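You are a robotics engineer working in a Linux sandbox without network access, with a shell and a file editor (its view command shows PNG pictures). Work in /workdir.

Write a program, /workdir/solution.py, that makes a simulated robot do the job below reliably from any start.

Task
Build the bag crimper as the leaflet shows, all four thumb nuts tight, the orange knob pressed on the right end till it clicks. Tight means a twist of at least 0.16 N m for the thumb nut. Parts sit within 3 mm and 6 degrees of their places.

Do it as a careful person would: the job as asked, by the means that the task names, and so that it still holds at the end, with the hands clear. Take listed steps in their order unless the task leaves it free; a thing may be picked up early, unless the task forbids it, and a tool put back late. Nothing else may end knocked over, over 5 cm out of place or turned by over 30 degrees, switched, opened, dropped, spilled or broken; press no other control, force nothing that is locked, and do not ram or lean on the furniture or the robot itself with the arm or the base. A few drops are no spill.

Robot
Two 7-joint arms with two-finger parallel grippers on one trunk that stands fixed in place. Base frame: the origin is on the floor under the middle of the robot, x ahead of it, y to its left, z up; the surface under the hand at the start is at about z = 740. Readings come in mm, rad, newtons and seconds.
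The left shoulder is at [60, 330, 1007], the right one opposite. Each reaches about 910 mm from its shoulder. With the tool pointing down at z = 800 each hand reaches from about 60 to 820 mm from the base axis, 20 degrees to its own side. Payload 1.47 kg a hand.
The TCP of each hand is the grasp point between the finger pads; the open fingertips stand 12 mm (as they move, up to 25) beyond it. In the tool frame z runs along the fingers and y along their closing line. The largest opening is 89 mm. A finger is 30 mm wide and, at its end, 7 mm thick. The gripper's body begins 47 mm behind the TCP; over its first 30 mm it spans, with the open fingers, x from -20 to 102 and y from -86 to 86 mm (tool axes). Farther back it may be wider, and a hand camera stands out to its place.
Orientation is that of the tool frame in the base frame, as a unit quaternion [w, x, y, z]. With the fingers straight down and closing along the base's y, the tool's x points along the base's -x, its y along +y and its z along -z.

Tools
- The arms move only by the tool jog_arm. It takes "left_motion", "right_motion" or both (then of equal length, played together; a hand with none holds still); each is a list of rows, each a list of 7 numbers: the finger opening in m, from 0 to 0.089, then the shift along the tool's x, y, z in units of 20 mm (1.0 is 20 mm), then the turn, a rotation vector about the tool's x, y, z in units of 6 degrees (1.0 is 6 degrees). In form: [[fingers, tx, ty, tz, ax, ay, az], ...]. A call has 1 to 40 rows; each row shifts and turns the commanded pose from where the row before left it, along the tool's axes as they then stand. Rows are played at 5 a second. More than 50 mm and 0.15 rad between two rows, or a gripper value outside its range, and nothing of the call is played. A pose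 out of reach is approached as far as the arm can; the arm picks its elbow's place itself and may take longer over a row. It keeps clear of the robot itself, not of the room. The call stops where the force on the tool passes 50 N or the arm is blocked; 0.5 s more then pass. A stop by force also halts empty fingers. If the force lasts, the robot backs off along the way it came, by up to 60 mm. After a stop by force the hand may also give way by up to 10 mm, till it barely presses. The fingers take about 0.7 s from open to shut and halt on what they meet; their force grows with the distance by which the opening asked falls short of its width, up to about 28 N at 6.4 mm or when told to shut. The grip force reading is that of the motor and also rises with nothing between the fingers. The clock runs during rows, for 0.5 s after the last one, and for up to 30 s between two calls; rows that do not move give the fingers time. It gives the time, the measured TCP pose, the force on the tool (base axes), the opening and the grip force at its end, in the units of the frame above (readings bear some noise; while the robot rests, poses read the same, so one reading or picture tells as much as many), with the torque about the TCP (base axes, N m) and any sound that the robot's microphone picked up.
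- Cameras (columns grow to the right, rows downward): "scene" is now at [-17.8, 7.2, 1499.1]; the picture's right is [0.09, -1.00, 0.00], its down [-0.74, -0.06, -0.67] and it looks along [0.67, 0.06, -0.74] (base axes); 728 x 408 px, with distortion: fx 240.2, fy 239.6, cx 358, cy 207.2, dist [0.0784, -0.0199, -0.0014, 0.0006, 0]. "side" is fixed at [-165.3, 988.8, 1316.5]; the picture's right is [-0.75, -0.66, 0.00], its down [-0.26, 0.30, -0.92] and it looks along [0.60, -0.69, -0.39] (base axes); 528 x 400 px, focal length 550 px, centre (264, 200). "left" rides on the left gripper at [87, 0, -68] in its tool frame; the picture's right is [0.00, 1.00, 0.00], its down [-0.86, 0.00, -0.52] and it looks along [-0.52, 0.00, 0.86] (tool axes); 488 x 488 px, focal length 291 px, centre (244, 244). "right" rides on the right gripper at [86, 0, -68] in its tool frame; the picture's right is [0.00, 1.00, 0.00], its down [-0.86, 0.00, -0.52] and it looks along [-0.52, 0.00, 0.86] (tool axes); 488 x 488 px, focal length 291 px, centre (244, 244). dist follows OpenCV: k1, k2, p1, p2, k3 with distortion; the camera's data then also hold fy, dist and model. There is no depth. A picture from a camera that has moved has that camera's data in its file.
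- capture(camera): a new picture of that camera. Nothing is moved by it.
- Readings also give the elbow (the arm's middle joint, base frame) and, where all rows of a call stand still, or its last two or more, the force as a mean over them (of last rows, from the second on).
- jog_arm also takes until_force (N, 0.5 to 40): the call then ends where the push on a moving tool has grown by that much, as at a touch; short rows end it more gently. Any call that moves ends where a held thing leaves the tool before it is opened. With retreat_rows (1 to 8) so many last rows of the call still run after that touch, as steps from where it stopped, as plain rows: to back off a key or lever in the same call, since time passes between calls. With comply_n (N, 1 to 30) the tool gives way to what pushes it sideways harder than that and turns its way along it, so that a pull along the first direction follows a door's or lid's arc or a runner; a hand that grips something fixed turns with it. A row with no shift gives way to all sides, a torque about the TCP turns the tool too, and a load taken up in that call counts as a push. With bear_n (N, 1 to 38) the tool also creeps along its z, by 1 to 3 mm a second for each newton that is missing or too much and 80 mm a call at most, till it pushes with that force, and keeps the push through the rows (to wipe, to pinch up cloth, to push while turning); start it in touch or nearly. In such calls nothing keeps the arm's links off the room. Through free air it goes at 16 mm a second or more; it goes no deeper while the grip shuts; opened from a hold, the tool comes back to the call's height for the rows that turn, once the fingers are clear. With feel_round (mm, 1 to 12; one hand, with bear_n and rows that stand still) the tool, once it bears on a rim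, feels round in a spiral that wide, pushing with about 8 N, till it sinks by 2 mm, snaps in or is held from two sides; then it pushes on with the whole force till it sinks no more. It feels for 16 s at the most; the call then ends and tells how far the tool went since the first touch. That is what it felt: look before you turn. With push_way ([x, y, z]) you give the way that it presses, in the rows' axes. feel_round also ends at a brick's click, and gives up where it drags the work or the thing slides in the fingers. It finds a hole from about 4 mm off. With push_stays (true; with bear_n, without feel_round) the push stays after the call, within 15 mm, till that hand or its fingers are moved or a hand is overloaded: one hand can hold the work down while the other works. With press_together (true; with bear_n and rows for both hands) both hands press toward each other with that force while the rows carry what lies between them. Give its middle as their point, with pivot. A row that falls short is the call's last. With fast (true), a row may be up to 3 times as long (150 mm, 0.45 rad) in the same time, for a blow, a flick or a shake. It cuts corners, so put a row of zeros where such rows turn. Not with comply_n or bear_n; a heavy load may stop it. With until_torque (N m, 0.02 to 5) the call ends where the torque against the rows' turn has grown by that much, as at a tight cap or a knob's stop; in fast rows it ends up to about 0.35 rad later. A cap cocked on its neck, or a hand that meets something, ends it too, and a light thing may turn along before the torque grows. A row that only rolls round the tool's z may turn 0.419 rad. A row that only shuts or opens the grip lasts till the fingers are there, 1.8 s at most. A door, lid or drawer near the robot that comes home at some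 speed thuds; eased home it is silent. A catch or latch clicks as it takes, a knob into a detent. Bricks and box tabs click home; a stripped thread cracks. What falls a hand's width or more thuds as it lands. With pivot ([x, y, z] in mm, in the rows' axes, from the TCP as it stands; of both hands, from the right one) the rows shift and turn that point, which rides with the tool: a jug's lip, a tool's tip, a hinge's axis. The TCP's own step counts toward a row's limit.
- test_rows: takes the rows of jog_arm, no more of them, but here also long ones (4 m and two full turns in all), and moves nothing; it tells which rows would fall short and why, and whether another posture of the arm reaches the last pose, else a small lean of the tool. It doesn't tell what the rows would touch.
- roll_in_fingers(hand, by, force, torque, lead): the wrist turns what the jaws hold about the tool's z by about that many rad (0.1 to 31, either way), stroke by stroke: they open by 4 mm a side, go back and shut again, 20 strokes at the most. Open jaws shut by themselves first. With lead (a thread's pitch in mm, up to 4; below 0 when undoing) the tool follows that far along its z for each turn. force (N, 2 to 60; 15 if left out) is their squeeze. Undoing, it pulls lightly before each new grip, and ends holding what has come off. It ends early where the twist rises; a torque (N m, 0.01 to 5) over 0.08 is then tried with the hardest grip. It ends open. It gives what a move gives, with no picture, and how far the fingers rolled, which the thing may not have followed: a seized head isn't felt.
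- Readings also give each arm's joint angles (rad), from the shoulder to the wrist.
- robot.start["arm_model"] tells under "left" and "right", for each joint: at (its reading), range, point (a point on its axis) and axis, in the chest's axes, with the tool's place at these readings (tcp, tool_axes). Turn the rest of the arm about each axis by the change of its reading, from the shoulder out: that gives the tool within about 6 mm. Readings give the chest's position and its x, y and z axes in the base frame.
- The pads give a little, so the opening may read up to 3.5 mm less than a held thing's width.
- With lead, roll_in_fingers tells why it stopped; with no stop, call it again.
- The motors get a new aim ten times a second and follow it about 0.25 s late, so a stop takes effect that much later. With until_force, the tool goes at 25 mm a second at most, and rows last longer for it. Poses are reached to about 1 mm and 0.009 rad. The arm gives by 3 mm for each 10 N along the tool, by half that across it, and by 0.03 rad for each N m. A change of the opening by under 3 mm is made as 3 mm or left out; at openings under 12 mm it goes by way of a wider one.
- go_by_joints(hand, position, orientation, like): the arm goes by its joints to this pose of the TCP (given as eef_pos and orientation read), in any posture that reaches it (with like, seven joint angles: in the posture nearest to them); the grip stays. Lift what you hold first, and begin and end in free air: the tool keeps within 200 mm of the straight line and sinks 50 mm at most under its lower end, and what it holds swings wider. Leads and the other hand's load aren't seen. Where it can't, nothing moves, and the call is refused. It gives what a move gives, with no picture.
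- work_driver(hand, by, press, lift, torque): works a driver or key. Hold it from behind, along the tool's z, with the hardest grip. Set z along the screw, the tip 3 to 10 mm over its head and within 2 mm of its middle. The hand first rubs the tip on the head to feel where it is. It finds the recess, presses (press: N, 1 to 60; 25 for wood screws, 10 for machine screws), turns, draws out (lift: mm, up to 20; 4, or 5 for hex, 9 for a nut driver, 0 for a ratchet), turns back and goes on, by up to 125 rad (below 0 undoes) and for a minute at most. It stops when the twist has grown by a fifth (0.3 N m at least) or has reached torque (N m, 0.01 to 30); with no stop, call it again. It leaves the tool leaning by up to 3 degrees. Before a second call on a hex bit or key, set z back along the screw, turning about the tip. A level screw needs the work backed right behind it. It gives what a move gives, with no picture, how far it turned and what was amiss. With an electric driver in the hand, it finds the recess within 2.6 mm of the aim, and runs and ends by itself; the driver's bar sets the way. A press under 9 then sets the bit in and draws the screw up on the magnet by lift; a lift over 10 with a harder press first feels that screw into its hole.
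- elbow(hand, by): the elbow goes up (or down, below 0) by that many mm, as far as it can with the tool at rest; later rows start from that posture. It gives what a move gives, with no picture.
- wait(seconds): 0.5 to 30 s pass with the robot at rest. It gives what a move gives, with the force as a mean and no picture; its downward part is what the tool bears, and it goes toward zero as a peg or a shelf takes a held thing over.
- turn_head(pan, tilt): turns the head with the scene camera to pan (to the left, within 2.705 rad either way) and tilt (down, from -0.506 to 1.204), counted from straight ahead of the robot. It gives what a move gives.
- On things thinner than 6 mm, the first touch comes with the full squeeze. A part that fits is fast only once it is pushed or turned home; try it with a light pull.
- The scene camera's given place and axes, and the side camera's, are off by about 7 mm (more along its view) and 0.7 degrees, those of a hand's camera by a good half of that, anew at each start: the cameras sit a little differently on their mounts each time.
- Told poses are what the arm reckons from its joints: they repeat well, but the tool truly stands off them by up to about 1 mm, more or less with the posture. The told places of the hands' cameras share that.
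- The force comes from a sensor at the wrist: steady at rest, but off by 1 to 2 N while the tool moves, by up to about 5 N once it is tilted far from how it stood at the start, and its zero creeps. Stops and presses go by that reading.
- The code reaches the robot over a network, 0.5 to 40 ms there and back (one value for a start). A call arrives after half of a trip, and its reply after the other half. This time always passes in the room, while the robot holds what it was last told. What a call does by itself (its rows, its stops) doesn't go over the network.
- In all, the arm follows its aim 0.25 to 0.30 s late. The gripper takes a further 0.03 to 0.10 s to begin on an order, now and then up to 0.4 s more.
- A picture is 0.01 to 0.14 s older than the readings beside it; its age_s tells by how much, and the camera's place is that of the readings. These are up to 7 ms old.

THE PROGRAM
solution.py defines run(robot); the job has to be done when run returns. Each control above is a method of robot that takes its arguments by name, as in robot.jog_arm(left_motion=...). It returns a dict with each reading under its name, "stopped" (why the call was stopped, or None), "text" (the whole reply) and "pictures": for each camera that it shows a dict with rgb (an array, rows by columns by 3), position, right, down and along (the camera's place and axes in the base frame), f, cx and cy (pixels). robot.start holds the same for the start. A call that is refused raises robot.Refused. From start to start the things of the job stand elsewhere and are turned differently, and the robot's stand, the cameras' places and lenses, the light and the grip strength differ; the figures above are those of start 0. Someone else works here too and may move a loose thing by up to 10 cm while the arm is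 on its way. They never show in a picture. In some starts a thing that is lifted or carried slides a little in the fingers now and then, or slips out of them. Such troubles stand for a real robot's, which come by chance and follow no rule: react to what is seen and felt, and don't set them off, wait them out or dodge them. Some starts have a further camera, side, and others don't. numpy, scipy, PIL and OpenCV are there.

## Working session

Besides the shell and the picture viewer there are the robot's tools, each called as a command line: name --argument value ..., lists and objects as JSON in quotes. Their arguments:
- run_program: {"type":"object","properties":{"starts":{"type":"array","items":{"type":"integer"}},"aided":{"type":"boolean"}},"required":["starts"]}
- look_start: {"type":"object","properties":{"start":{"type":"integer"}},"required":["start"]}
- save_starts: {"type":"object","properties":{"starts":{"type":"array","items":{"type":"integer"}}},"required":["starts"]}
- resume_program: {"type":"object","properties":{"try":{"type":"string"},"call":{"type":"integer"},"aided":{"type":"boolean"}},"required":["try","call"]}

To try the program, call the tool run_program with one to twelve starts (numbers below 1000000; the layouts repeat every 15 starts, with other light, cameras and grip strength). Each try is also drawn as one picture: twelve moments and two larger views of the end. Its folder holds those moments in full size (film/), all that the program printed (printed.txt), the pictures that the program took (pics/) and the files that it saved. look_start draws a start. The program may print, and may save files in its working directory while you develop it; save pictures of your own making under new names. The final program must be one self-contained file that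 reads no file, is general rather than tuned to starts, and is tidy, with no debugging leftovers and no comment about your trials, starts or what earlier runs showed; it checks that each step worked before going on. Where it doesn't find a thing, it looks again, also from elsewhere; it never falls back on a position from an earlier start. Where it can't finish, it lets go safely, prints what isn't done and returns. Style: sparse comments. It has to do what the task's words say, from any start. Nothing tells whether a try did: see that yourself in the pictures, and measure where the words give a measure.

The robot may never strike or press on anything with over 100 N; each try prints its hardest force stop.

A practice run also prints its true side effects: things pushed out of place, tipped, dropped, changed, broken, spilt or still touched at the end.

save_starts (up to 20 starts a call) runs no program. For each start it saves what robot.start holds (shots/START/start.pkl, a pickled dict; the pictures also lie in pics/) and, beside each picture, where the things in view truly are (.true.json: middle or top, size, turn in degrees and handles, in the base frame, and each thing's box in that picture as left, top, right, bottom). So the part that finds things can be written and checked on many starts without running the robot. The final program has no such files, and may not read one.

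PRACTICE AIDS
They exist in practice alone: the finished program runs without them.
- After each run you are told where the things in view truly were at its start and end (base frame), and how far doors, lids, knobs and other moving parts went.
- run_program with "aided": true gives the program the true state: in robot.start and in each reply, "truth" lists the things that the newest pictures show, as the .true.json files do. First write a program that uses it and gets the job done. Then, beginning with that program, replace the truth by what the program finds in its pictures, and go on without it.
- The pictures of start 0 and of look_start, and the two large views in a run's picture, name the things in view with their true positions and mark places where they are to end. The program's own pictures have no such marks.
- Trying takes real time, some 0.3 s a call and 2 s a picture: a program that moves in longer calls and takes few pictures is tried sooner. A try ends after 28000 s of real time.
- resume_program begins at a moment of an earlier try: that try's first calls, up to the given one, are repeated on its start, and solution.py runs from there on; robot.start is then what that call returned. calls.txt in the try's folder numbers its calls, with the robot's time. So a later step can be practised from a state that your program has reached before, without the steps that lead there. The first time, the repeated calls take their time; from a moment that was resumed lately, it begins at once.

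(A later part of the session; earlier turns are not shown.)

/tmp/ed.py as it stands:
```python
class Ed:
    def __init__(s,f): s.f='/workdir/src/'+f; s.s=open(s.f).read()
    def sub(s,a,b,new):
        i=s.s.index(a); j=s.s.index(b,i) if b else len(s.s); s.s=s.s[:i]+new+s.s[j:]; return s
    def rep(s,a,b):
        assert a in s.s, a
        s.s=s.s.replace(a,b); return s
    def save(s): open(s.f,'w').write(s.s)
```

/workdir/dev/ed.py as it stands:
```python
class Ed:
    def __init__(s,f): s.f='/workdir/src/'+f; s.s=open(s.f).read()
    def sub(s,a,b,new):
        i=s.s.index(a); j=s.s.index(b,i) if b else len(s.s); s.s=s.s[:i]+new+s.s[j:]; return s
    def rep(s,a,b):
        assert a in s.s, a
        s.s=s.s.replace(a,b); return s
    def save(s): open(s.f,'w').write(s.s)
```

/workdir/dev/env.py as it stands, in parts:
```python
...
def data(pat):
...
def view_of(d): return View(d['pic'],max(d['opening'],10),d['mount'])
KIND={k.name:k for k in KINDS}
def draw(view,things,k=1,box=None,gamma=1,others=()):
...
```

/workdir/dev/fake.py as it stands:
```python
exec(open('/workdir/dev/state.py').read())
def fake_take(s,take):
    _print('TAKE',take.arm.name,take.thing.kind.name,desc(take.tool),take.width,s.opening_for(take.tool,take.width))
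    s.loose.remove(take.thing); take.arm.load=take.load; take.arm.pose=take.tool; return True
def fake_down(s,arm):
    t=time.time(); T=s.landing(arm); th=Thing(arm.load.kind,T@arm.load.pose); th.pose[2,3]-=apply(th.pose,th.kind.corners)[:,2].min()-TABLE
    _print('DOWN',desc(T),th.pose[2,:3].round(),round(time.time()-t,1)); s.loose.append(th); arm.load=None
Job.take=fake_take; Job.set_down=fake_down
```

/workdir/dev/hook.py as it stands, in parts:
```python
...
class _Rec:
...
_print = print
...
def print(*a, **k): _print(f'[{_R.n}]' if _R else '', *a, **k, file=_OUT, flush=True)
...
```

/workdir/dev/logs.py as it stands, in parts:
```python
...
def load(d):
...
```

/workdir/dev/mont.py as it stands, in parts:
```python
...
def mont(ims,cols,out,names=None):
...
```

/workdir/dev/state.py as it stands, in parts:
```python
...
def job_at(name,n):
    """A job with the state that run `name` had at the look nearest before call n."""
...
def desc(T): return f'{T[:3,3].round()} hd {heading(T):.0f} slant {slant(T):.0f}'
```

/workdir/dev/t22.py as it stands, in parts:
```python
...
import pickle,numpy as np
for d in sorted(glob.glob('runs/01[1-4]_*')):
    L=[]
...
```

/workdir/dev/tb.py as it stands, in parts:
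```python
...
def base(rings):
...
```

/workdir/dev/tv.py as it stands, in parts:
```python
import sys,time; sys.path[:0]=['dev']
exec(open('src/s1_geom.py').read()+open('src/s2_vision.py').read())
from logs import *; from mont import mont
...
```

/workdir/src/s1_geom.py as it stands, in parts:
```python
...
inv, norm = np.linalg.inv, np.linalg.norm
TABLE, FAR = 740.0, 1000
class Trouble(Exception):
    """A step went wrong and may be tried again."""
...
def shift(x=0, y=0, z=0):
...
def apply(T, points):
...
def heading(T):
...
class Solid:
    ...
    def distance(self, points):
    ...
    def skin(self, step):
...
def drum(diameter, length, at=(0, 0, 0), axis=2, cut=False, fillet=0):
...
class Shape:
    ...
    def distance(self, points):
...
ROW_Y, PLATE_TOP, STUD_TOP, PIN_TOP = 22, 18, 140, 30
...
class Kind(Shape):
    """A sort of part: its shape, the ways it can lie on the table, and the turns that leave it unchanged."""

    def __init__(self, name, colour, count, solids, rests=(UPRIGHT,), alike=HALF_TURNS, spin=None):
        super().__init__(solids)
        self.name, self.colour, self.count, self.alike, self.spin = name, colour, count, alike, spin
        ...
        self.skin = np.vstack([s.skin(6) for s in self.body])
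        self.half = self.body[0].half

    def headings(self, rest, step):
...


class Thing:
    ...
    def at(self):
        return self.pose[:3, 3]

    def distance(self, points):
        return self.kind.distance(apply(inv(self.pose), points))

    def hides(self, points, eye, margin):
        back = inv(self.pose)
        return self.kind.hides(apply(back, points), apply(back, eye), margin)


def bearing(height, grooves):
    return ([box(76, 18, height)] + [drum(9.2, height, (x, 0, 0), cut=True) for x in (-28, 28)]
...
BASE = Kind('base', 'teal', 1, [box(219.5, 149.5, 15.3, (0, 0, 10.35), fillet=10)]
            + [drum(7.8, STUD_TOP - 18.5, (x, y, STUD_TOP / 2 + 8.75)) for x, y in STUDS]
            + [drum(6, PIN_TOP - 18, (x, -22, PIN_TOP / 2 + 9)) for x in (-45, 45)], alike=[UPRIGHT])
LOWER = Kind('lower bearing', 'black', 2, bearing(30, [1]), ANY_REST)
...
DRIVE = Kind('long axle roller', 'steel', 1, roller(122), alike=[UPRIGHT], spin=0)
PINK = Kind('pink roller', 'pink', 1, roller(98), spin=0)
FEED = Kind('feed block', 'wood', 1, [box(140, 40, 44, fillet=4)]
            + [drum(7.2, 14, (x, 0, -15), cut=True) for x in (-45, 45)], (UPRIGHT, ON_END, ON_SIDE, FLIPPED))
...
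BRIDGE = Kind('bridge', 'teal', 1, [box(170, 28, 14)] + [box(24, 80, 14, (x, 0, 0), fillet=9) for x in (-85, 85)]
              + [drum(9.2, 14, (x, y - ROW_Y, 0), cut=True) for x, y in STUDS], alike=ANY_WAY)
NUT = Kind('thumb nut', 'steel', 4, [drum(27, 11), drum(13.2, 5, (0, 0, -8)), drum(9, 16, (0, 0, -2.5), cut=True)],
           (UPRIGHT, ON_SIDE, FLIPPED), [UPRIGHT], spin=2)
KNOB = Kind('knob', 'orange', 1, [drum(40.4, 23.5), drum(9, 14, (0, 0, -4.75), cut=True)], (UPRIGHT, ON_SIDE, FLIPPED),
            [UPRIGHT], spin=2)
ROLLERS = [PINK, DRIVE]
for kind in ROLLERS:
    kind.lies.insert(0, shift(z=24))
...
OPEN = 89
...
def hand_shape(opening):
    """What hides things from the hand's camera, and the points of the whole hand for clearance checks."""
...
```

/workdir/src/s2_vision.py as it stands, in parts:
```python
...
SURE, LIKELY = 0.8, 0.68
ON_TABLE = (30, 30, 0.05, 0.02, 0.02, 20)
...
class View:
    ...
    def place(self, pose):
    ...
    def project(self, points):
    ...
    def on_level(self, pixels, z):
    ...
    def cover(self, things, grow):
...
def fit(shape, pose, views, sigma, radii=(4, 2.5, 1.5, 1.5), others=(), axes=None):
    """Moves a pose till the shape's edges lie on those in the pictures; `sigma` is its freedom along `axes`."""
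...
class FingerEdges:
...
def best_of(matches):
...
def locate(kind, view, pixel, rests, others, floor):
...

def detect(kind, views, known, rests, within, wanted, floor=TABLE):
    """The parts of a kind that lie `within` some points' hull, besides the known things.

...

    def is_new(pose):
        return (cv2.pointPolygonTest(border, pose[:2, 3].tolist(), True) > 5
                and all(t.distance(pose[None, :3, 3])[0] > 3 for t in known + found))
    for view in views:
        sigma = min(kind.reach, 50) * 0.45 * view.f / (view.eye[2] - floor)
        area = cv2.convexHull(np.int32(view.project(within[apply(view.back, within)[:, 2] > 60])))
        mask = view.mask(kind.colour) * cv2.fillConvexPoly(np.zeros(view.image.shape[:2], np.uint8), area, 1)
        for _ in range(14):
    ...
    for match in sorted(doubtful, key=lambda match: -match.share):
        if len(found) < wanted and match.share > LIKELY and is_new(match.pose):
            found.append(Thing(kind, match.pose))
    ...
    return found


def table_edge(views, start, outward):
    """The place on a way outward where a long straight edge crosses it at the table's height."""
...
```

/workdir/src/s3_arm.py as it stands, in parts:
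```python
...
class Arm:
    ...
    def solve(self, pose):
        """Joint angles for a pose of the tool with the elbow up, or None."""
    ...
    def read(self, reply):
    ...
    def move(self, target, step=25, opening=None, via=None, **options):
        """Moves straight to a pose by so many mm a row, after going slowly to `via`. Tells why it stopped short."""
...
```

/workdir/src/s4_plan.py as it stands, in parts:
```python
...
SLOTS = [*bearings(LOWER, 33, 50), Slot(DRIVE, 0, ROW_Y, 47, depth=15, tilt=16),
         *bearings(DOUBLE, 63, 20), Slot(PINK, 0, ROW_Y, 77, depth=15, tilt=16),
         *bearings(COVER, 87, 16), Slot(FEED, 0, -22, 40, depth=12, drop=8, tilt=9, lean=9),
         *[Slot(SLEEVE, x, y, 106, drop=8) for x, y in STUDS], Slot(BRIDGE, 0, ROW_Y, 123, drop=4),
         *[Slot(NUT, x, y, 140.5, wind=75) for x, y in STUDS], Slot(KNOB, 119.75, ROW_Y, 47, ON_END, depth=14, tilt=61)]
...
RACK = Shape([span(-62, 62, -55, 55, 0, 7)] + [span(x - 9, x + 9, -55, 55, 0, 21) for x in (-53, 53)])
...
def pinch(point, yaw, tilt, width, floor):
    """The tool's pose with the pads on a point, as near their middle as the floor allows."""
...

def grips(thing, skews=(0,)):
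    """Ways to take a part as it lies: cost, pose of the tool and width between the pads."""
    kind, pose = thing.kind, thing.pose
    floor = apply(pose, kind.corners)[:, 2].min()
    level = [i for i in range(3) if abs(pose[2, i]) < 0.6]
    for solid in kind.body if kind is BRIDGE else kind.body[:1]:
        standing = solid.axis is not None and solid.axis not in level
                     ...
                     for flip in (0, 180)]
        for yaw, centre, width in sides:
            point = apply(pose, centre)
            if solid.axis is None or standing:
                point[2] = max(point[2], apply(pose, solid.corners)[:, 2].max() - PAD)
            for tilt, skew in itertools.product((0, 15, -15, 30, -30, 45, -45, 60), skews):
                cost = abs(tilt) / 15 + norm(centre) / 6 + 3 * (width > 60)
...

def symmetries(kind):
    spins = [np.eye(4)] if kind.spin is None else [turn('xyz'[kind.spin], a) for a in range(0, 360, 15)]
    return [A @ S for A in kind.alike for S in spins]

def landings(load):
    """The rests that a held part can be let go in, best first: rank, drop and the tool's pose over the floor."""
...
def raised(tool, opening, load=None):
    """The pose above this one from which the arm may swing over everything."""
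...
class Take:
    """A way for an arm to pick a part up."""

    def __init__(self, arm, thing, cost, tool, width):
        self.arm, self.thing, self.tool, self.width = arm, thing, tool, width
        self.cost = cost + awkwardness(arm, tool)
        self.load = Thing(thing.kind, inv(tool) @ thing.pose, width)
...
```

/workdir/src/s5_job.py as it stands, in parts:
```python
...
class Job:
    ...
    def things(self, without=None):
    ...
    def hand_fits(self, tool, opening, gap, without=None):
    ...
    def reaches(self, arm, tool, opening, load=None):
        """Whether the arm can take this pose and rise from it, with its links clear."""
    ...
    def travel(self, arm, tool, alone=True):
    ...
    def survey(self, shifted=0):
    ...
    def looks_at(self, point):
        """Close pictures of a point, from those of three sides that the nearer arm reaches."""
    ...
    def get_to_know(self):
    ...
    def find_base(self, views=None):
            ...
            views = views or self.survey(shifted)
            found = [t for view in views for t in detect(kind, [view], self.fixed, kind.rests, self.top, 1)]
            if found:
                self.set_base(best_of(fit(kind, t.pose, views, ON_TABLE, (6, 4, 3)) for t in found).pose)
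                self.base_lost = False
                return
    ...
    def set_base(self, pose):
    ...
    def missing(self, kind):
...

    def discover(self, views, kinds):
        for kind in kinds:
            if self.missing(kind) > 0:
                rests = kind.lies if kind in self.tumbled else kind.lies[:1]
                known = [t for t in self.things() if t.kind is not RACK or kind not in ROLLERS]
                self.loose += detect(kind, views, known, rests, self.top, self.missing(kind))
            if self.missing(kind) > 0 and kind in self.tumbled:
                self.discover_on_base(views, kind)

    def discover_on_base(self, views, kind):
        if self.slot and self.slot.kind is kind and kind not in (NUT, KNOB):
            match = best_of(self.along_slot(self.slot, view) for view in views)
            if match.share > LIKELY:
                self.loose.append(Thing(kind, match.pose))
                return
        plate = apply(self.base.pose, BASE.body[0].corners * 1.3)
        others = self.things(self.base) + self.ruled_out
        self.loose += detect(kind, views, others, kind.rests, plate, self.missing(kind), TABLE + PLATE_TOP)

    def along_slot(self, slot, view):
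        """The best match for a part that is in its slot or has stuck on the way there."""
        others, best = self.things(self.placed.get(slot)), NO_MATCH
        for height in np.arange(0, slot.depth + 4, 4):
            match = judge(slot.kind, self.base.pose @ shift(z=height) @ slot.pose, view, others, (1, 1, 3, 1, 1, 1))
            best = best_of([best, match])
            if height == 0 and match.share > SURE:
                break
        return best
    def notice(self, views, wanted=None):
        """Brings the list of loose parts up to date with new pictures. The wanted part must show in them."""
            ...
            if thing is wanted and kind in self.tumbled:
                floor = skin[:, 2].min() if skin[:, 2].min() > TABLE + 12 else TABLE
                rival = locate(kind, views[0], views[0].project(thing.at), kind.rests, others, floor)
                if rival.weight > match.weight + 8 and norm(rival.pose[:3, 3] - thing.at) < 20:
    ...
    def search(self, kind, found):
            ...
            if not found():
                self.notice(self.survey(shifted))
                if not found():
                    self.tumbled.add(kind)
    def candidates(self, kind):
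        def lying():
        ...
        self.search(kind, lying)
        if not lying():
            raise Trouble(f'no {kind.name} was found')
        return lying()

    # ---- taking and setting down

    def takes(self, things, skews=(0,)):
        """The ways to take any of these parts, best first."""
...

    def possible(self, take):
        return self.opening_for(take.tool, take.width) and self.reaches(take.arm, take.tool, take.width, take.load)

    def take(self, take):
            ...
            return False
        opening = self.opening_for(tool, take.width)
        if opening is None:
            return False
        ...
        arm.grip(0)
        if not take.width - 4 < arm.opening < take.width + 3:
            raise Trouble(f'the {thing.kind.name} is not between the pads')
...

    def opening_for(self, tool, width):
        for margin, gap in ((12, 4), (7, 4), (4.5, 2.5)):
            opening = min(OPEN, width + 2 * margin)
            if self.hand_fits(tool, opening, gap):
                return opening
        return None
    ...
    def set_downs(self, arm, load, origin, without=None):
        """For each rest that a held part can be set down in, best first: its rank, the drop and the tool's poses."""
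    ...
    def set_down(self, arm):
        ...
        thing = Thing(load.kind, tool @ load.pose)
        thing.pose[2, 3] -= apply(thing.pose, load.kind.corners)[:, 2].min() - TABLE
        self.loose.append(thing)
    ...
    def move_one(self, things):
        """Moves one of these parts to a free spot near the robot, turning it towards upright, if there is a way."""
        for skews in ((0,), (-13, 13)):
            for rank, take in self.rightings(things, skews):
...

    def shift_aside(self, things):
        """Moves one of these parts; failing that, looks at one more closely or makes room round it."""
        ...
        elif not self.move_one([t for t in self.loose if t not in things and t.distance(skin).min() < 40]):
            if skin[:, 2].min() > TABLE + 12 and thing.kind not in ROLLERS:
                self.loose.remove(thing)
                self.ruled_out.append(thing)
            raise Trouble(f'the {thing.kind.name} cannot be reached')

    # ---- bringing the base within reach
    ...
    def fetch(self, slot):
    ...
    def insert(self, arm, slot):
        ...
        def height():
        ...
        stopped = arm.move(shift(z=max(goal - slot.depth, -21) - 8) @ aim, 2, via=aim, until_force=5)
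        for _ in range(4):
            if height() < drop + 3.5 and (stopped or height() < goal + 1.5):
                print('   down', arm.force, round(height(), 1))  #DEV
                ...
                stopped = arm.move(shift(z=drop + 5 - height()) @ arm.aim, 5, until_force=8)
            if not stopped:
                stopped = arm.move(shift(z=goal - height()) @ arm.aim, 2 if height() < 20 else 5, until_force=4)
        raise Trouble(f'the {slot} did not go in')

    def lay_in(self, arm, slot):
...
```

```bash
cd /workdir && sed -i "s#runs/01\[1-4\]_\*#runs/01[1-9]_*#; s#^ *if 'heard' in r.get.*##" dev/t22.py && python dev/t22.py | grep -v "\[\]" | cut -c1-220
```

```text
012_start2 21 ['2.8s/1c/186up', '2.4s/1c/145up']
012_start3 36 ['30.0s/15c/-0up']
013_start0 3 ['31.3s/15c/-2up']
013_start1 11 ['2.2s/1c/122up', '69.1s/35c/-7up', '2.9s/1c/186up', '3.1s/1c/186up']
013_start2 21 ['2.8s/1c/184up', '2.5s/1c/151up', '2.0s/1c/116up', '2.3s/1c/152up']
014_start1 20 ['1.9s/1c/52up']
014_start11 28 ['2.1s/1c/51up']
014_start12 13 ['2.7s/1c/185up', '2.1s/1c/112up', '2.1s/1c/112up']
014_start14 27 ['7.0s/4c/12up', '2.0s/1c/82up', '4.4s/3c/189up', '3.3s/3c/56up']
014_start2 21 ['4.0s/2c/190up']
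014_start3 25 ['2.0s/1c/44up']
014_start5 24 ['2.3s/1c/50up']
014_start7 25 ['3.5s/3c/70up', '183.8s/5c/7up']
018_start22 90 ['4.8s/3c/185up', '2.0s/1c/94up', '6.0s/2c/187up', '5.3s/4c/92up']
018_start24 56 ['2.7s/1c/185up', '3.1s/1c/185up']
018_start25 57 ['57.3s/32c/-8up']
018_start26 57 ['32.9s/15c/-5up']
019_start30 56 ['21.3s/14c/-20up']
019_start32 60 ['2.1s/1c/106up', '2.1s/1c/106up', '2.5s/1c/153up', '2.6s/1c/157up', '2.6s/1c/184up', '1.7s/1c/65up', '2.0s/1c/99up', '5.6s/2c/185up']
019_start33 69 ['3.4s/2c/185up', '2.2s/1c/116up', '2.2s/1c/110up']
019_start35 60 ['2.2s/1c/140up', '4.1s/2c/189up', '1.9s/1c/81up']
019_start37 59 ['3.0s/1c/185up', '6.5s/3c/187up', '4.4s/2c/184up', '2.9s/1c/185up']
019_start41 58 ['18.7s/12c/-4up']
019_start42 64 ['5.7s/4c/24up', '2.1s/1c/106up', '2.0s/1c/100up', '2.0s/1c/99up']
019_start44 60 ['24.7s/12c/-19up']
```

```bash
cd /workdir && cat > /tmp/e4.py <<'E'
from ed import Ed
e=Ed('s1_geom.py')
e.rep("""    \"\"\"A sort of part: its shape, the ways it can lie on the table, and the turns that leave it unchanged.\"\"\"
""","""    \"\"\"A sort of part: its shape, the ways it can lie on the table, and the turns that leave it unchanged.

    It is gripped by one of its `handles`.\"\"\"
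""")
e.rep("        self.half = self.body[0].half\n","        self.half, self.handles = self.body[0].half, self.body[:1]\n")
e.rep("ROLLERS = [PINK, DRIVE]\n","BRIDGE.handles, NUT.handles = BRIDGE.body, [drum(27, 16, (0, 0, -2.5))]\nROLLERS = [PINK, DRIVE]\n")
e.save()

e=Ed('s2_vision.py')
e.rep("""    def is_new(pose):
        return (cv2.pointPolygonTest(border, pose[:2, 3].tolist(), True) > 5
                and all(t.distance(pose[None, :3, 3])[0] > 3 for t in known + found))
""","""    def is_new(pose):
        return (cv2.pointPolygonTest(border, pose[:2, 3].tolist(), True) > 5
                and all(t.distance(pose[None, :3, 3])[0] > 3 for t in known + found))

    def has_room(pose):
        return all(t.distance(apply(pose, kind.skin)).min() > -3 for t in known + found)
""")
e.rep("match.share > LIKELY and is_new(match.pose):","match.share > LIKELY and is_new(match.pose) and has_room(match.pose):")
e.save()

e=Ed('s4_plan.py')
e.rep("""def grips(thing, skews=(0,)):
    \"\"\"Ways to take a part as it lies: cost, pose of the tool and width between the pads.\"\"\"
    kind, pose = thing.kind, thing.pose
""","""def grips(thing, rough=False):
    \"\"\"Ways to take a part as it lies: cost, pose of the tool and width between the pads.

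    Rough ones meet it askew or with the edge of the pads, and are only good for getting it out of a tight place.\"\"\"
    kind, pose = thing.kind, thing.pose
""")
e.rep("for solid in kind.body if kind is BRIDGE else kind.body[:1]:","for solid in kind.handles:")
e.rep("""        for yaw, centre, width in sides:
""","""        skews = (0, -5, 5) if standing else (0, -13, 13, -26, 26, -39, 39)
        plays = list(itertools.product(skews, (0, -7, 7, -11, 11)))[1:] if rough else [(0, 0)]
        for yaw, centre, width in sides:
""")
e.sub("            for tilt, skew in itertools.product(","\n\ndef symmetries","""            for tilt, (skew, aside) in itertools.product((0, 15, -15, 30, -30, 45, -45, 60), plays):
                cost = abs(tilt) / 15 + norm(centre) / 6 + 3 * (width > 60) + abs(skew) / 8 + abs(aside) / 4
                yield cost, pinch(point, yaw + skew, tilt, width, floor) @ shift(aside), width
""")
e.save()

e=Ed('s5_job.py')
e.sub("    def takes(self, things, skews","    def possible(",'''    def takes(self, things, rough=False):
        """The ways to take any of these parts, best first."""
        takes = (Take(arm, thing, *grip) for thing in things for grip in grips(thing, rough) for arm in self.arms)
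        return sorted(takes, key=lambda take: take.cost)

    def rightings(self, things):
        """The same with the rank of the best rest that each leads to, those nearest to upright first."""
        takes = [(rank, take.cost + drop / 2, take) for take in self.takes(things)
                 for rank, drop, _ in itertools.islice(landings(take.load), 1)]
        return [(rank, take) for rank, _, take in sorted(takes, key=lambda t: t[:2])]

''')
e.sub("        for skews in ((0,), (-13, 13)):","    def shift_aside",'''        def best_rank(take):
            ways = self.set_downs(take.arm, take.load, take.thing.at, take.thing)
            return next((rank for rank, _, _ in ways), None) if self.possible(take) else None
        take = (next((take for rank, take in self.rightings(things) if best_rank(take) == rank), None)
                or next((take for take in self.takes(things, rough=True) if best_rank(take) is not None), None))
        if take and self.take(take):
            self.set_down(take.arm)
        return take is not None

''')
e.rep("""        plate = apply(self.base.pose, BASE.body[0].corners * 1.3)
        others = self.things(self.base) + self.ruled_out
        self.loose += detect(kind, views, others, kind.rests, plate, self.missing(kind), TABLE + PLATE_TOP)
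""","""        for support in [t for t in self.placed.values() if t.kind in (FEED, BRIDGE)] + [self.base]:
            corners = support.kind.body[0].corners
            others = [t for t in self.things(support) if t is not self.base] + self.ruled_out
            self.loose += detect(kind, views, others, kind.rests, apply(support.pose, corners * 1.3),
                                 self.missing(kind) * (support is self.base), apply(support.pose, corners)[:, 2].max())
""")
e.rep("""        if not lying():
            raise Trouble(f'no {kind.name} was found')
""","""        if not lying():
            self.ruled_out = []
            raise Trouble(f'no {kind.name} was found')
""")
e.rep("""            if skin[:, 2].min() > TABLE + 12 and thing.kind not in ROLLERS:
                self.loose.remove(thing)
                self.ruled_out.append(thing)
""","""            if skin[:, 2].min() > TABLE + 12 and thing.kind not in ROLLERS:
                self.ruled_out.append(thing)
            if thing in self.ruled_out or not len(self.course):
                self.loose.remove(thing)
""")
e.rep("""            if not stopped:
                stopped = arm.move(shift(z=goal - height()) @ arm.aim, 2 if height() < 20 else 5, until_force=4)
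""","""            if not stopped:
                stopped = arm.move(shift(z=goal - height()) @ arm.aim, 2 if height() < 20 else 5, until_force=4)
                stopped = stopped or height() > goal + 1.5
""")
e.rep("""        for _ in range(4):
            if height() < drop + 3.5""","""        for _ in range(5):
            if height() < drop + 3.5""")
e.rep("if not take.width - 4 < arm.opening < take.width + 3:","if not -4 < arm.opening - take.width < 5:")
e.save()
E
PYTHONPATH=dev python /tmp/e4.py; python build.py; cat > dev/t30.py <<'E'
exec(open('/workdir/dev/fake.py').read())
job,d=job_at('019_start32',591)
t=time.time(); _print(job.move_one([t for t in job.loose if t.kind is NUT and t.at[2]>765]),time.time()-t)
job,d=job_at('018_start19',9999)
t=time.time(); _print(job.move_one([t for t in job.loose if t.kind is LOWER]),time.time()-t)
job,d=job_at('018_start22',456)
slot=[s for s in SLOTS if s not in job.placed][0]; t=time.time(); arm=job.fetch(slot); _print(arm.name,time.time()-t)
job,d=job_at('019_start32',661)
job.tumbled={NUT}; job.slot=SLOTS[-2]
V=[view_of(x) for x in data('019_start32') if 648<=x['n']<=663]
t=time.time(); job.notice(V); _print([(t.kind.name,t.at.round()) for t in job.loose],time.time()-t)
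E
python dev/t30.py
```

```text
1788 lines
False 8.600801467895508
TAKE left lower bearing [911. 175. 765.] hd -16 slant 60 76.0 89
DOWN [ 665. -169.  765.] hd -13 slant 60 [-0. -0.  1.] 0.2
True 7.029629230499268
TAKE left thumb nut [540. -42. 769.] hd -75 slant 60 27.0 51.0
DOWN [546.   4. 771.] hd -90 slant 30 [-0. -1. -0.] 2.1
TAKE left thumb nut [546.  38. 769.] hd -90 slant 60 27.0 51.0
DOWN [559.  35. 771.] hd 30 slant 30 [ 0. -0.  1.] 0.2
TAKE left thumb nut [546.  27. 768.] hd -30 slant 0 27.0 51.0
left 4.268158197402954
[22]    maybe thumb nut [607. -34. 754.] -105 [0. 1. 0.] 0.69
[('knob', array([ 503., -463.,  752.])), ('thumb nut', array([607., -34., 754.]))] 8.659796476364136
```

```bash
cd /workdir && cat > dev/t31.py <<'E'
exec(open('/workdir/dev/fake.py').read())
job,d=job_at('019_start32',591)
t=[t for t in job.loose if t.kind is NUT and t.at[2]>765][0]; _print(job.base.at,t.at,(inv(job.base.pose)@t.pose)[:3,3])
def clearance(T,op):
    pts=apply(T,hand_shape(op)[1]); ds=[(t.distance(pts),t) for t in job.things() if norm(t.at-T[:3,3])<300]
    dd,t=min(ds,key=lambda x:x[0].min()); return round(dd.min(),1),t.kind.name if hasattr(t.kind,'name') else 'fixed',hand_shape(op)[1][dd.argmin()].round()
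rows=[(max((clearance(T,w+m) for m in(9,14,24)),key=lambda c:c[0]),T,w) for c,T,w in grips(t,True)]
rows.sort(key=lambda r:-r[0][0])
for cl,T,w in rows[:12]: _print('  ',cl,desc(T),'tilt',round(-T[2,0],2),w,[job.reaches(a,T,w,Take(a,t,0,T,w).load) for a in job.arms])
E
python dev/t31.py
```

```text
[529.66977963  -7.52889539 740.93242372] [589.21096864 -70.43319349 771.49998665] [50.60953211 70.37061673 30.38307707]
   (np.float64(3.1), 'base', array([-16.,  26.,  22.])) [601. -70. 787.] hd -169 slant 60 tilt -0.87 27.0 [False, False]
   (np.float64(2.8), 'base', array([  5., -27.,  24.])) [599. -73. 786.] hd -1 slant 15 tilt 0.26 16.0 [False, True]
   (np.float64(2.8), 'long axle roller', array([10., 28., 24.])) [595. -69. 796.] hd -156 slant 60 tilt -0.87 27.0 [False, False]
   (np.float64(2.7), 'long axle roller', array([16., 28., 24.])) [596. -68. 793.] hd -156 slant 60 tilt -0.87 27.0 [False, False]
   (np.float64(2.5), 'long axle roller', array([16., 32., 22.])) [600. -67. 787.] hd -156 slant 60 tilt -0.87 27.0 [False, False]
   (np.float64(2.3), 'base', array([ 16., -18.,  24.])) [596. -69. 790.] hd 24 slant 45 tilt 0.71 27.0 [False, False]
   (np.float64(2.3), 'base', array([-16.,  18.,  24.])) [596. -69. 790.] hd -156 slant 45 tilt -0.71 27.0 [False, False]
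   (np.float64(2.3), 'long axle roller', array([16., 25., 24.])) [595. -67. 793.] hd -143 slant 60 tilt -0.87 27.0 [False, False]
   (np.float64(2.3), 'double bearing', array([ 16., -26.,  22.])) [597. -71. 793.] hd -169 slant 60 tilt -0.87 27.0 [False, False]
   (np.float64(2.2), 'base', array([-58.,  17., -79.])) [595. -71. 787.] hd 11 slant 15 tilt 0.26 27.0 [False, True]
   (np.float64(2.2), 'base', array([ 16., -32.,  22.])) [599. -70. 786.] hd 11 slant 15 tilt 0.26 27.0 [False, True]
   (np.float64(2.2), 'base', array([-16.,  18.,  24.])) [598. -64. 787.] hd -143 slant 60 tilt -0.87 27.0 [False, False]
```

```bash
cd /workdir && cat > /tmp/e5.py <<'E'
from ed import Ed
e=Ed('s2_vision.py')
e.sub("def detect(kind","def table_edge",'''def detect(kind, views, known, rests, within, floor=TABLE):
    """Likely matches for parts of a kind that lie `within` some points' hull, besides the known things."""
    matches, known, border = [], list(known), cv2.convexHull(np.float32(within[:, :2]))
    for view in views:
        sigma = min(kind.reach, 50) * 0.45 * view.f / (view.eye[2] - floor)
        area = cv2.convexHull(np.int32(view.project(within[apply(view.back, within)[:, 2] > 60])))
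        mask = view.mask(kind.colour) * cv2.fillConvexPoly(np.zeros(view.image.shape[:2], np.uint8), area, 1)
        for _ in range(14):
            mask *= 1 - view.cover(known, 9)
            _, peak, _, pixel = cv2.minMaxLoc(cv2.GaussianBlur(mask, (0, 0), sigma))
            if peak < 0.25:
                break
            cv2.circle(mask, pixel, int(2.2 * sigma), 0, -1)
            if norm(view.on_level(pixel, floor)[0] - view.eye) < 600:
                match = locate(kind, view, pixel, rests, known, floor)
                if (match.share > LIKELY and cv2.pointPolygonTest(border, match.pose[:2, 3].tolist(), True) > 5
                        and has_room(kind, match, known)):
                    matches.append(match)
                    known += [Thing(kind, match.pose)] * (match.share > SURE)
    return matches


def has_room(kind, match, things):
    """Whether a match lies apart from these things. A doubtful one may not even reach into them."""
    points, least = (np.zeros((1, 3)), 3) if match.share > SURE else (kind.skin, -3)
    return all(thing.distance(apply(match.pose, points)).min() > least for thing in things)


''')
e.save()

e=Ed('s4_plan.py')
e.rep("""    floor = apply(pose, kind.corners)[:, 2].min()
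    level =""","""    floor = thing.bottom + 1.5 * thing.perched
    level =""")
e.rep("""    \"\"\"A way for an arm to pick a part up.\"\"\"

    def __init__(self, arm, thing, cost, tool, width):
        self.arm, self.thing, self.tool, self.width = arm, thing, tool, width
""","""    \"\"\"A way for an arm to pick a part up. The hand may come closer to things than usual by `leeway`.\"\"\"

    def __init__(self, arm, thing, cost, tool, width, leeway):
        self.arm, self.thing, self.tool, self.width, self.leeway = arm, thing, tool, width, leeway
""")
e.save()

e=Ed('s1_geom.py')
e.rep("""        return self.pose[:3, 3]

""","""        return self.pose[:3, 3]

    @property
    def bottom(self):
        return apply(self.pose, self.kind.corners)[:, 2].min()

    @property
    def perched(self):
        return self.bottom > TABLE + 12

""")
e.save()

e=Ed('s5_job.py')
e.rep("""            found = [t for view in views for t in detect(kind, [view], self.fixed, kind.rests, self.top, 1)]
            if found:
                self.set_base(best_of(fit(kind, t.pose, views, ON_TABLE, (6, 4, 3)) for t in found).pose)
""","""            found = [match for view in views for match in detect(kind, [view], self.fixed, kind.rests, self.top)]
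            if found:
                self.set_base(best_of(fit(kind, match.pose, views, ON_TABLE, (6, 4, 3)) for match in found).pose)
""")
e.sub("    def discover(self, views, kinds):","    def along_slot",'''    def discover(self, views, kinds):
        """Makes up the number of parts of these kinds with the best matches in the pictures."""
        for kind in (kind for kind in kinds if self.missing(kind) > 0):
            known = [t for t in self.things() if t.kind is not RACK or kind not in ROLLERS]
            matches = detect(kind, views, known, kind.lies if kind in self.tumbled else kind.lies[:1], self.top)
            if kind in self.tumbled:
                matches += self.on_base(views, kind)
            found = []
            for match in sorted(matches, key=lambda match: -match.share):
                if len(found) < self.missing(kind) and has_room(kind, match, found):
                    found.append(Thing(kind, match.pose))
                    print('   found' if match.share > SURE else '   maybe', kind.name, match.pose[:3, 3].round(), round(heading(match.pose)), match.pose[2, :3].round(), round(match.share, 2))  #DEV
            self.loose += found

    def on_base(self, views, kind):
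        """Matches for a part that has fallen into its slot, on the plate or on a part that is built in."""
        matches = []
        if self.slot and self.slot.kind is kind and kind not in (NUT, KNOB):
            matches.append(best_of(self.along_slot(self.slot, view) for view in views))
        for support in [self.base] + [t for t in self.placed.values() if t.kind in (FEED, BRIDGE)]:
            corners = support.kind.body[0].corners
            others = [t for t in self.things(support) if t is not self.base] + self.ruled_out
            top = apply(support.pose, corners)[:, 2].max()
            matches += detect(kind, views, others, kind.rests, apply(support.pose, corners * 1.3), top)
        return [match for match in matches if match.share > LIKELY]

''')
e.rep("""                floor = skin[:, 2].min() if skin[:, 2].min() > TABLE + 12 else TABLE
""","""                floor = thing.bottom if thing.perched else TABLE
""")
e.rep("""            if skin[:, 2].min() > TABLE + 12 and thing.kind not in ROLLERS:
""","""            if thing.perched and thing.kind not in ROLLERS:
""")
e.rep("thing.pose[2, 3] -= apply(thing.pose, load.kind.corners)[:, 2].min() - TABLE","thing.pose[2, 3] -= thing.bottom - TABLE")
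e.rep("""        takes = (Take(arm, thing, *grip) for thing in things for grip in grips(thing, rough) for arm in self.arms)
""","""        takes = (Take(arm, thing, *grip, 1.5 * rough)
                 for thing in things for grip in grips(thing, rough) for arm in self.arms)
""")
e.rep("""        return self.opening_for(take.tool, take.width) and self.reaches(take.arm, take.tool, take.width, take.load)
""","""        return (self.opening_for(take.tool, take.width, take.leeway)
                and self.reaches(take.arm, take.tool, take.width, take.load))
""")
e.rep("""        opening = self.opening_for(tool, take.width)
""","""        opening = self.opening_for(tool, take.width, take.leeway + 0.7)
""")
e.rep("""    def opening_for(self, tool, width):
""","""    def opening_for(self, tool, width, leeway):
""")
e.rep("if self.hand_fits(tool, opening, gap):\n                return opening","if self.hand_fits(tool, opening, gap - leeway):\n                return opening")
e.save()
E
PYTHONPATH=dev python /tmp/e5.py; python build.py; python dev/t30.py
```

```text
1796 linesTraceback (most recent call last):
  File "/workdir/dev/t30.py", line 2, in <module>
    job,d=job_at('019_start32',591)
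          ~~~~~~^^^^^^^^^^^^^^^^^^^
  File "<string>", line 12, in job_at
  File "sol", line 1074, in get_to_know
  File "sol", line 1096, in find_base
  File "sol", line 598, in detect
TypeError: can't multiply sequence by non-int of type 'numpy.bool'
```

```bash
cd /workdir && PYTHONPATH=dev python - <<'E'
from ed import Ed
Ed('s2_vision.py').rep("""                    known += [Thing(kind, match.pose)] * (match.share > SURE)
""","""                    if match.share > SURE:
                        known.append(Thing(kind, match.pose))
""").save()
E
python build.py; python dev/t30.py; cat > dev/t32.py <<'E'
exec(open('/workdir/dev/env.py').read())
class R:
    class Refused(Exception): pass
for name in sys.argv[1:]:
    L=[]
    with open(f'/workdir/runs/{name}/log.pkl','rb') as f:
        for _ in range(30): L.append(pickle.load(f))
    _R=_Rec(R,L,False); job=Job(_R); out=[]; print=lambda *a,**k: out.append(' '.join(map(str,a)))
    job.get_to_know(); _print(name,len(job.loose),[o for o in out if 'maybe' in o])
E
python dev/t32.py $(cd runs; ls -d 019* 018*)
```

```text
1797 lines
018_start16 19 []
018_start17 19 ['   maybe double bearing [377.  36. 755.] 22 [-0. -0.  1.] 0.78']
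018_start18 19 []
018_start19 19 []
018_start21 19 []
018_start22 19 []
018_start23 19 []
018_start24 19 ['   maybe spring sleeve [731. 430. 750.] 0 [0. 0. 1.] 0.79']
018_start25 19 []
018_start26 19 []
018_start27 19 []
018_start29 19 ['   maybe thumb nut [673.  46. 750.] 0 [ 0. -0.  1.] 0.79']
019_start30 19 ['   maybe thumb nut [910. 256. 750.] 0 [-0.  0.  1.] 0.73']
019_start32 19 []
019_start33 19 []
019_start34 19 []
019_start35 19 []
019_start37 19 []
019_start39 19 []
019_start40 19 []
019_start41 19 []
019_start42 19 []
019_start43 19 []
019_start44 19 []Traceback (most recent call last):
  File "/workdir/dev/t30.py", line 3, in <module>
    t=time.time(); _print(job.move_one([t for t in job.loose if t.kind is NUT and t.at[2]>765]),time.time()-t)
                          ~~~~~~~~~~~~^^^^^^^^^^^^^^^^^^^^^^^^^^^^^^^^^^^^^^^^^^^^^^^^^^^^^^^^^
  File "sol", line 1335, in move_one
  File "<string>", line 3, in fake_take
TypeError: Job.opening_for() missing 1 required positional argument: 'leeway'
```

```bash
cd /workdir && sed -i 's/s.opening_for(take.tool,take.width)/s.opening_for(take.tool,take.width,take.leeway)/' dev/fake.py && python dev/t30.py
```

```text
TAKE right thumb nut [597. -68. 788.] hd 24 slant 15 27.0 36.0
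DOWN [ 418. -162.  770.] hd 109 slant 15 [0. 1. 0.] 2.5
True 6.503890514373779
TAKE left lower bearing [911. 175. 765.] hd -16 slant 60 76.0 89
DOWN [ 665. -169.  765.] hd -13 slant 60 [-0. -0.  1.] 0.2
True 5.630127429962158
TAKE left thumb nut [540. -42. 769.] hd -75 slant 60 27.0 51.0
DOWN [546.   4. 771.] hd -90 slant 30 [-0. -1. -0.] 2.0
TAKE left thumb nut [546.  38. 769.] hd -90 slant 60 27.0 51.0
DOWN [559.  35. 771.] hd 30 slant 30 [ 0. -0.  1.] 0.2
TAKE left thumb nut [546.  27. 768.] hd -30 slant 0 27.0 51.0
left 3.968632936477661
[22]    maybe thumb nut [609. -28. 772.] -106 [0. 1. 0.] 0.77
[('knob', array([ 503., -463.,  752.])), ('thumb nut', array([609., -28., 772.]))] 13.751349449157715
```

```bash
cd /workdir && cat > dev/t33.py <<'E'
exec(open('/workdir/dev/state.py').read())
job,d=job_at('019_start32',661)
job.tumbled={NUT}; job.slot=SLOTS[-2]
DD=[x for x in data('019_start32') if 648<=x['n']<=663]; V=[view_of(x) for x in DD]
ms=job.on_base(V,NUT); _print([(m.pose[:3,3].round(),round(m.share,2),m.count) for m in ms])
real=[Thing(KIND[k],p) for k,p in [x for x in data('019_start32') if x['n']==591][0]['loose'] if p[2,3]>765]
ims=[]
for v,x in zip(V,DD):
    u=v.project(real[0].at)
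    if (u>0).all() and (u<488).all():
        c=np.int32(u).clip(70,418); ims.append(draw(v,[Thing(NUT,m.pose) for m in ms[:1]],3,(c[0]-70,c[1]-70,c[0]+70,c[1]+70)))
mont(ims,3,'/workdir/pics/v.png')
E
python dev/t33.py
```

```text
[(array([609., -28., 772.]), np.float64(0.77), 62), (array([506., 118., 772.]), np.float64(0.7), 112)]
```

View /workdir/pics/v.png

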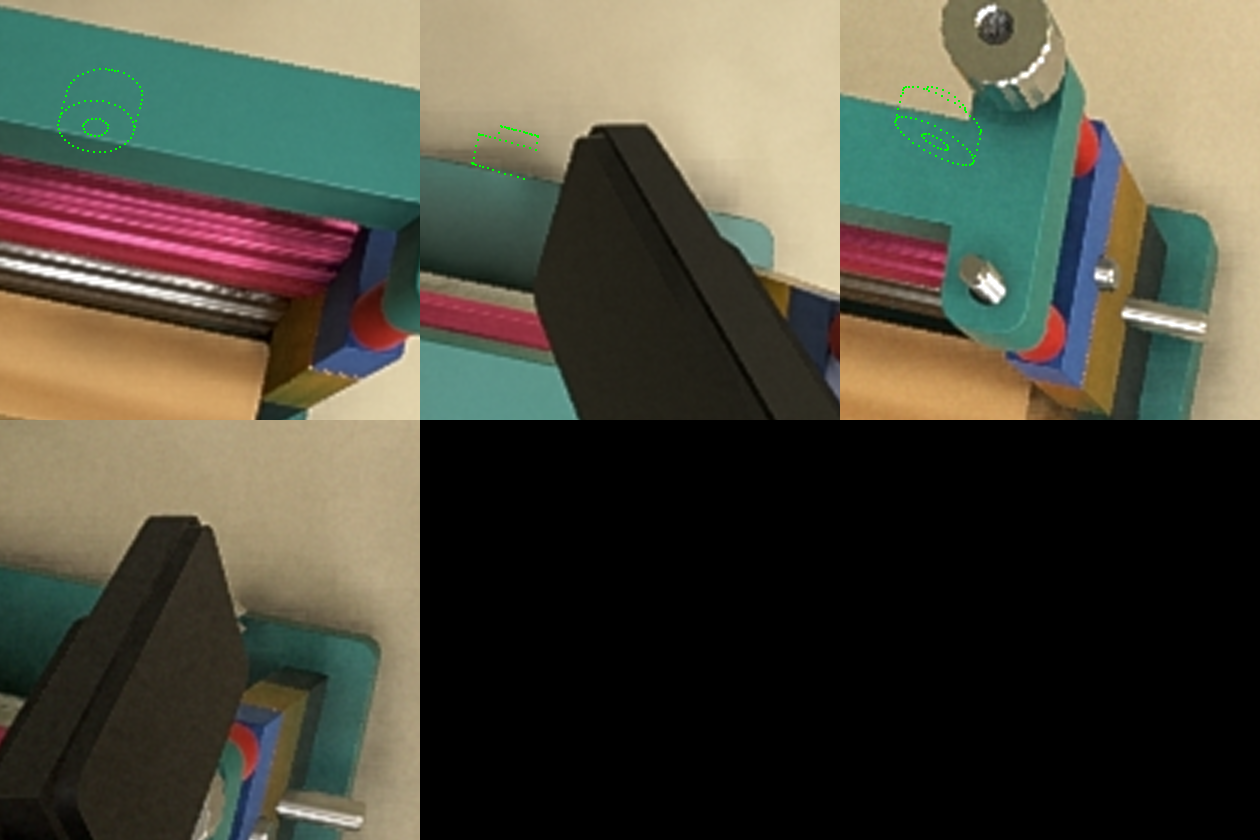

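```bash
cd /workdir && PYTHONPATH=dev python - <<'E'
from ed import Ed
Ed('s5_job.py').rep("""                self.notice(self.survey(shifted))
""","""                behind_base = self.looks_at(self.base.at + (70, shifted, 0)) if kind in self.tumbled else []
                self.notice([*behind_base, *self.survey(shifted)])
""").save()
E
cat > dev/x10.py <<'E'

_hover = Job.hover
_plan = {}
def _dropping(self, arm, slot):
    if not _plan:
        rng = np.random.default_rng(int(abs(self.arms[0].mount[2, 3]) * 1000))
        _plan['rng'] = rng
        _plan['slots'] = [SLOTS[i] for i in rng.choice(len(SLOTS), 5, replace=False)]
        print('PLAN', [str(s) for s in _plan['slots']])
    if slot in _plan['slots']:
        load, seating = arm.load, self.seating(arm, slot, arm.load)
        tool = self.base.pose @ slot.out @ slot.held @ seating[0] @ inv(load.pose)
        for _ in range(20):
            goal = shift(*_plan['rng'].uniform(-55, 55, 2)) @ raised(tool, load.width, load)
            if arm.solve(goal) is not None:
                break
        self.travel(arm, goal)
        _plan['slots'].remove(slot)
        print('   DROP', slot, (inv(self.base.pose) @ arm.pose @ load.pose)[:3, 3].round())
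        arm.load = None
        arm.grip(min(OPEN, load.width + 12))
        raise Trouble(f'the {load.kind.name} was let go for practice')
    return _hover(self, arm, slot)
Job.hover = _dropping
E
python build.py dev/x10.py; python dev/replay.py 019_start43 2>&1 | tail -3 | cut -c1-150
```

```text
1822 lines
[508]    base fit 0.8 1197 [ 435.6 -101.1  740.6] [-0.05  0.02] -109.84
[508] The crimper is built.
[510] END sim 1009.1 real 43 cpu 43
```

```bash
cd /workdir && python dev/replay.py 019_start43 dev/x10.py 2>&1 | grep -E "PLAN|DROP|DIVERGED|Error|Trace" | cut -c1-200; grep -c _dropping solution.py
```

```text
[63] PLAN ['bearing cover at 85, 22', 'thumb nut at 85, 50', 'bridge at 0, 22', 'pink roller at 0, 22', 'bearing cover at -85, 22']
[143]    DROP pink roller at 0, 22 [ -0.  21. 200.]
[144] REPLAY DIVERGED at 144 capture jog_arm
2
```

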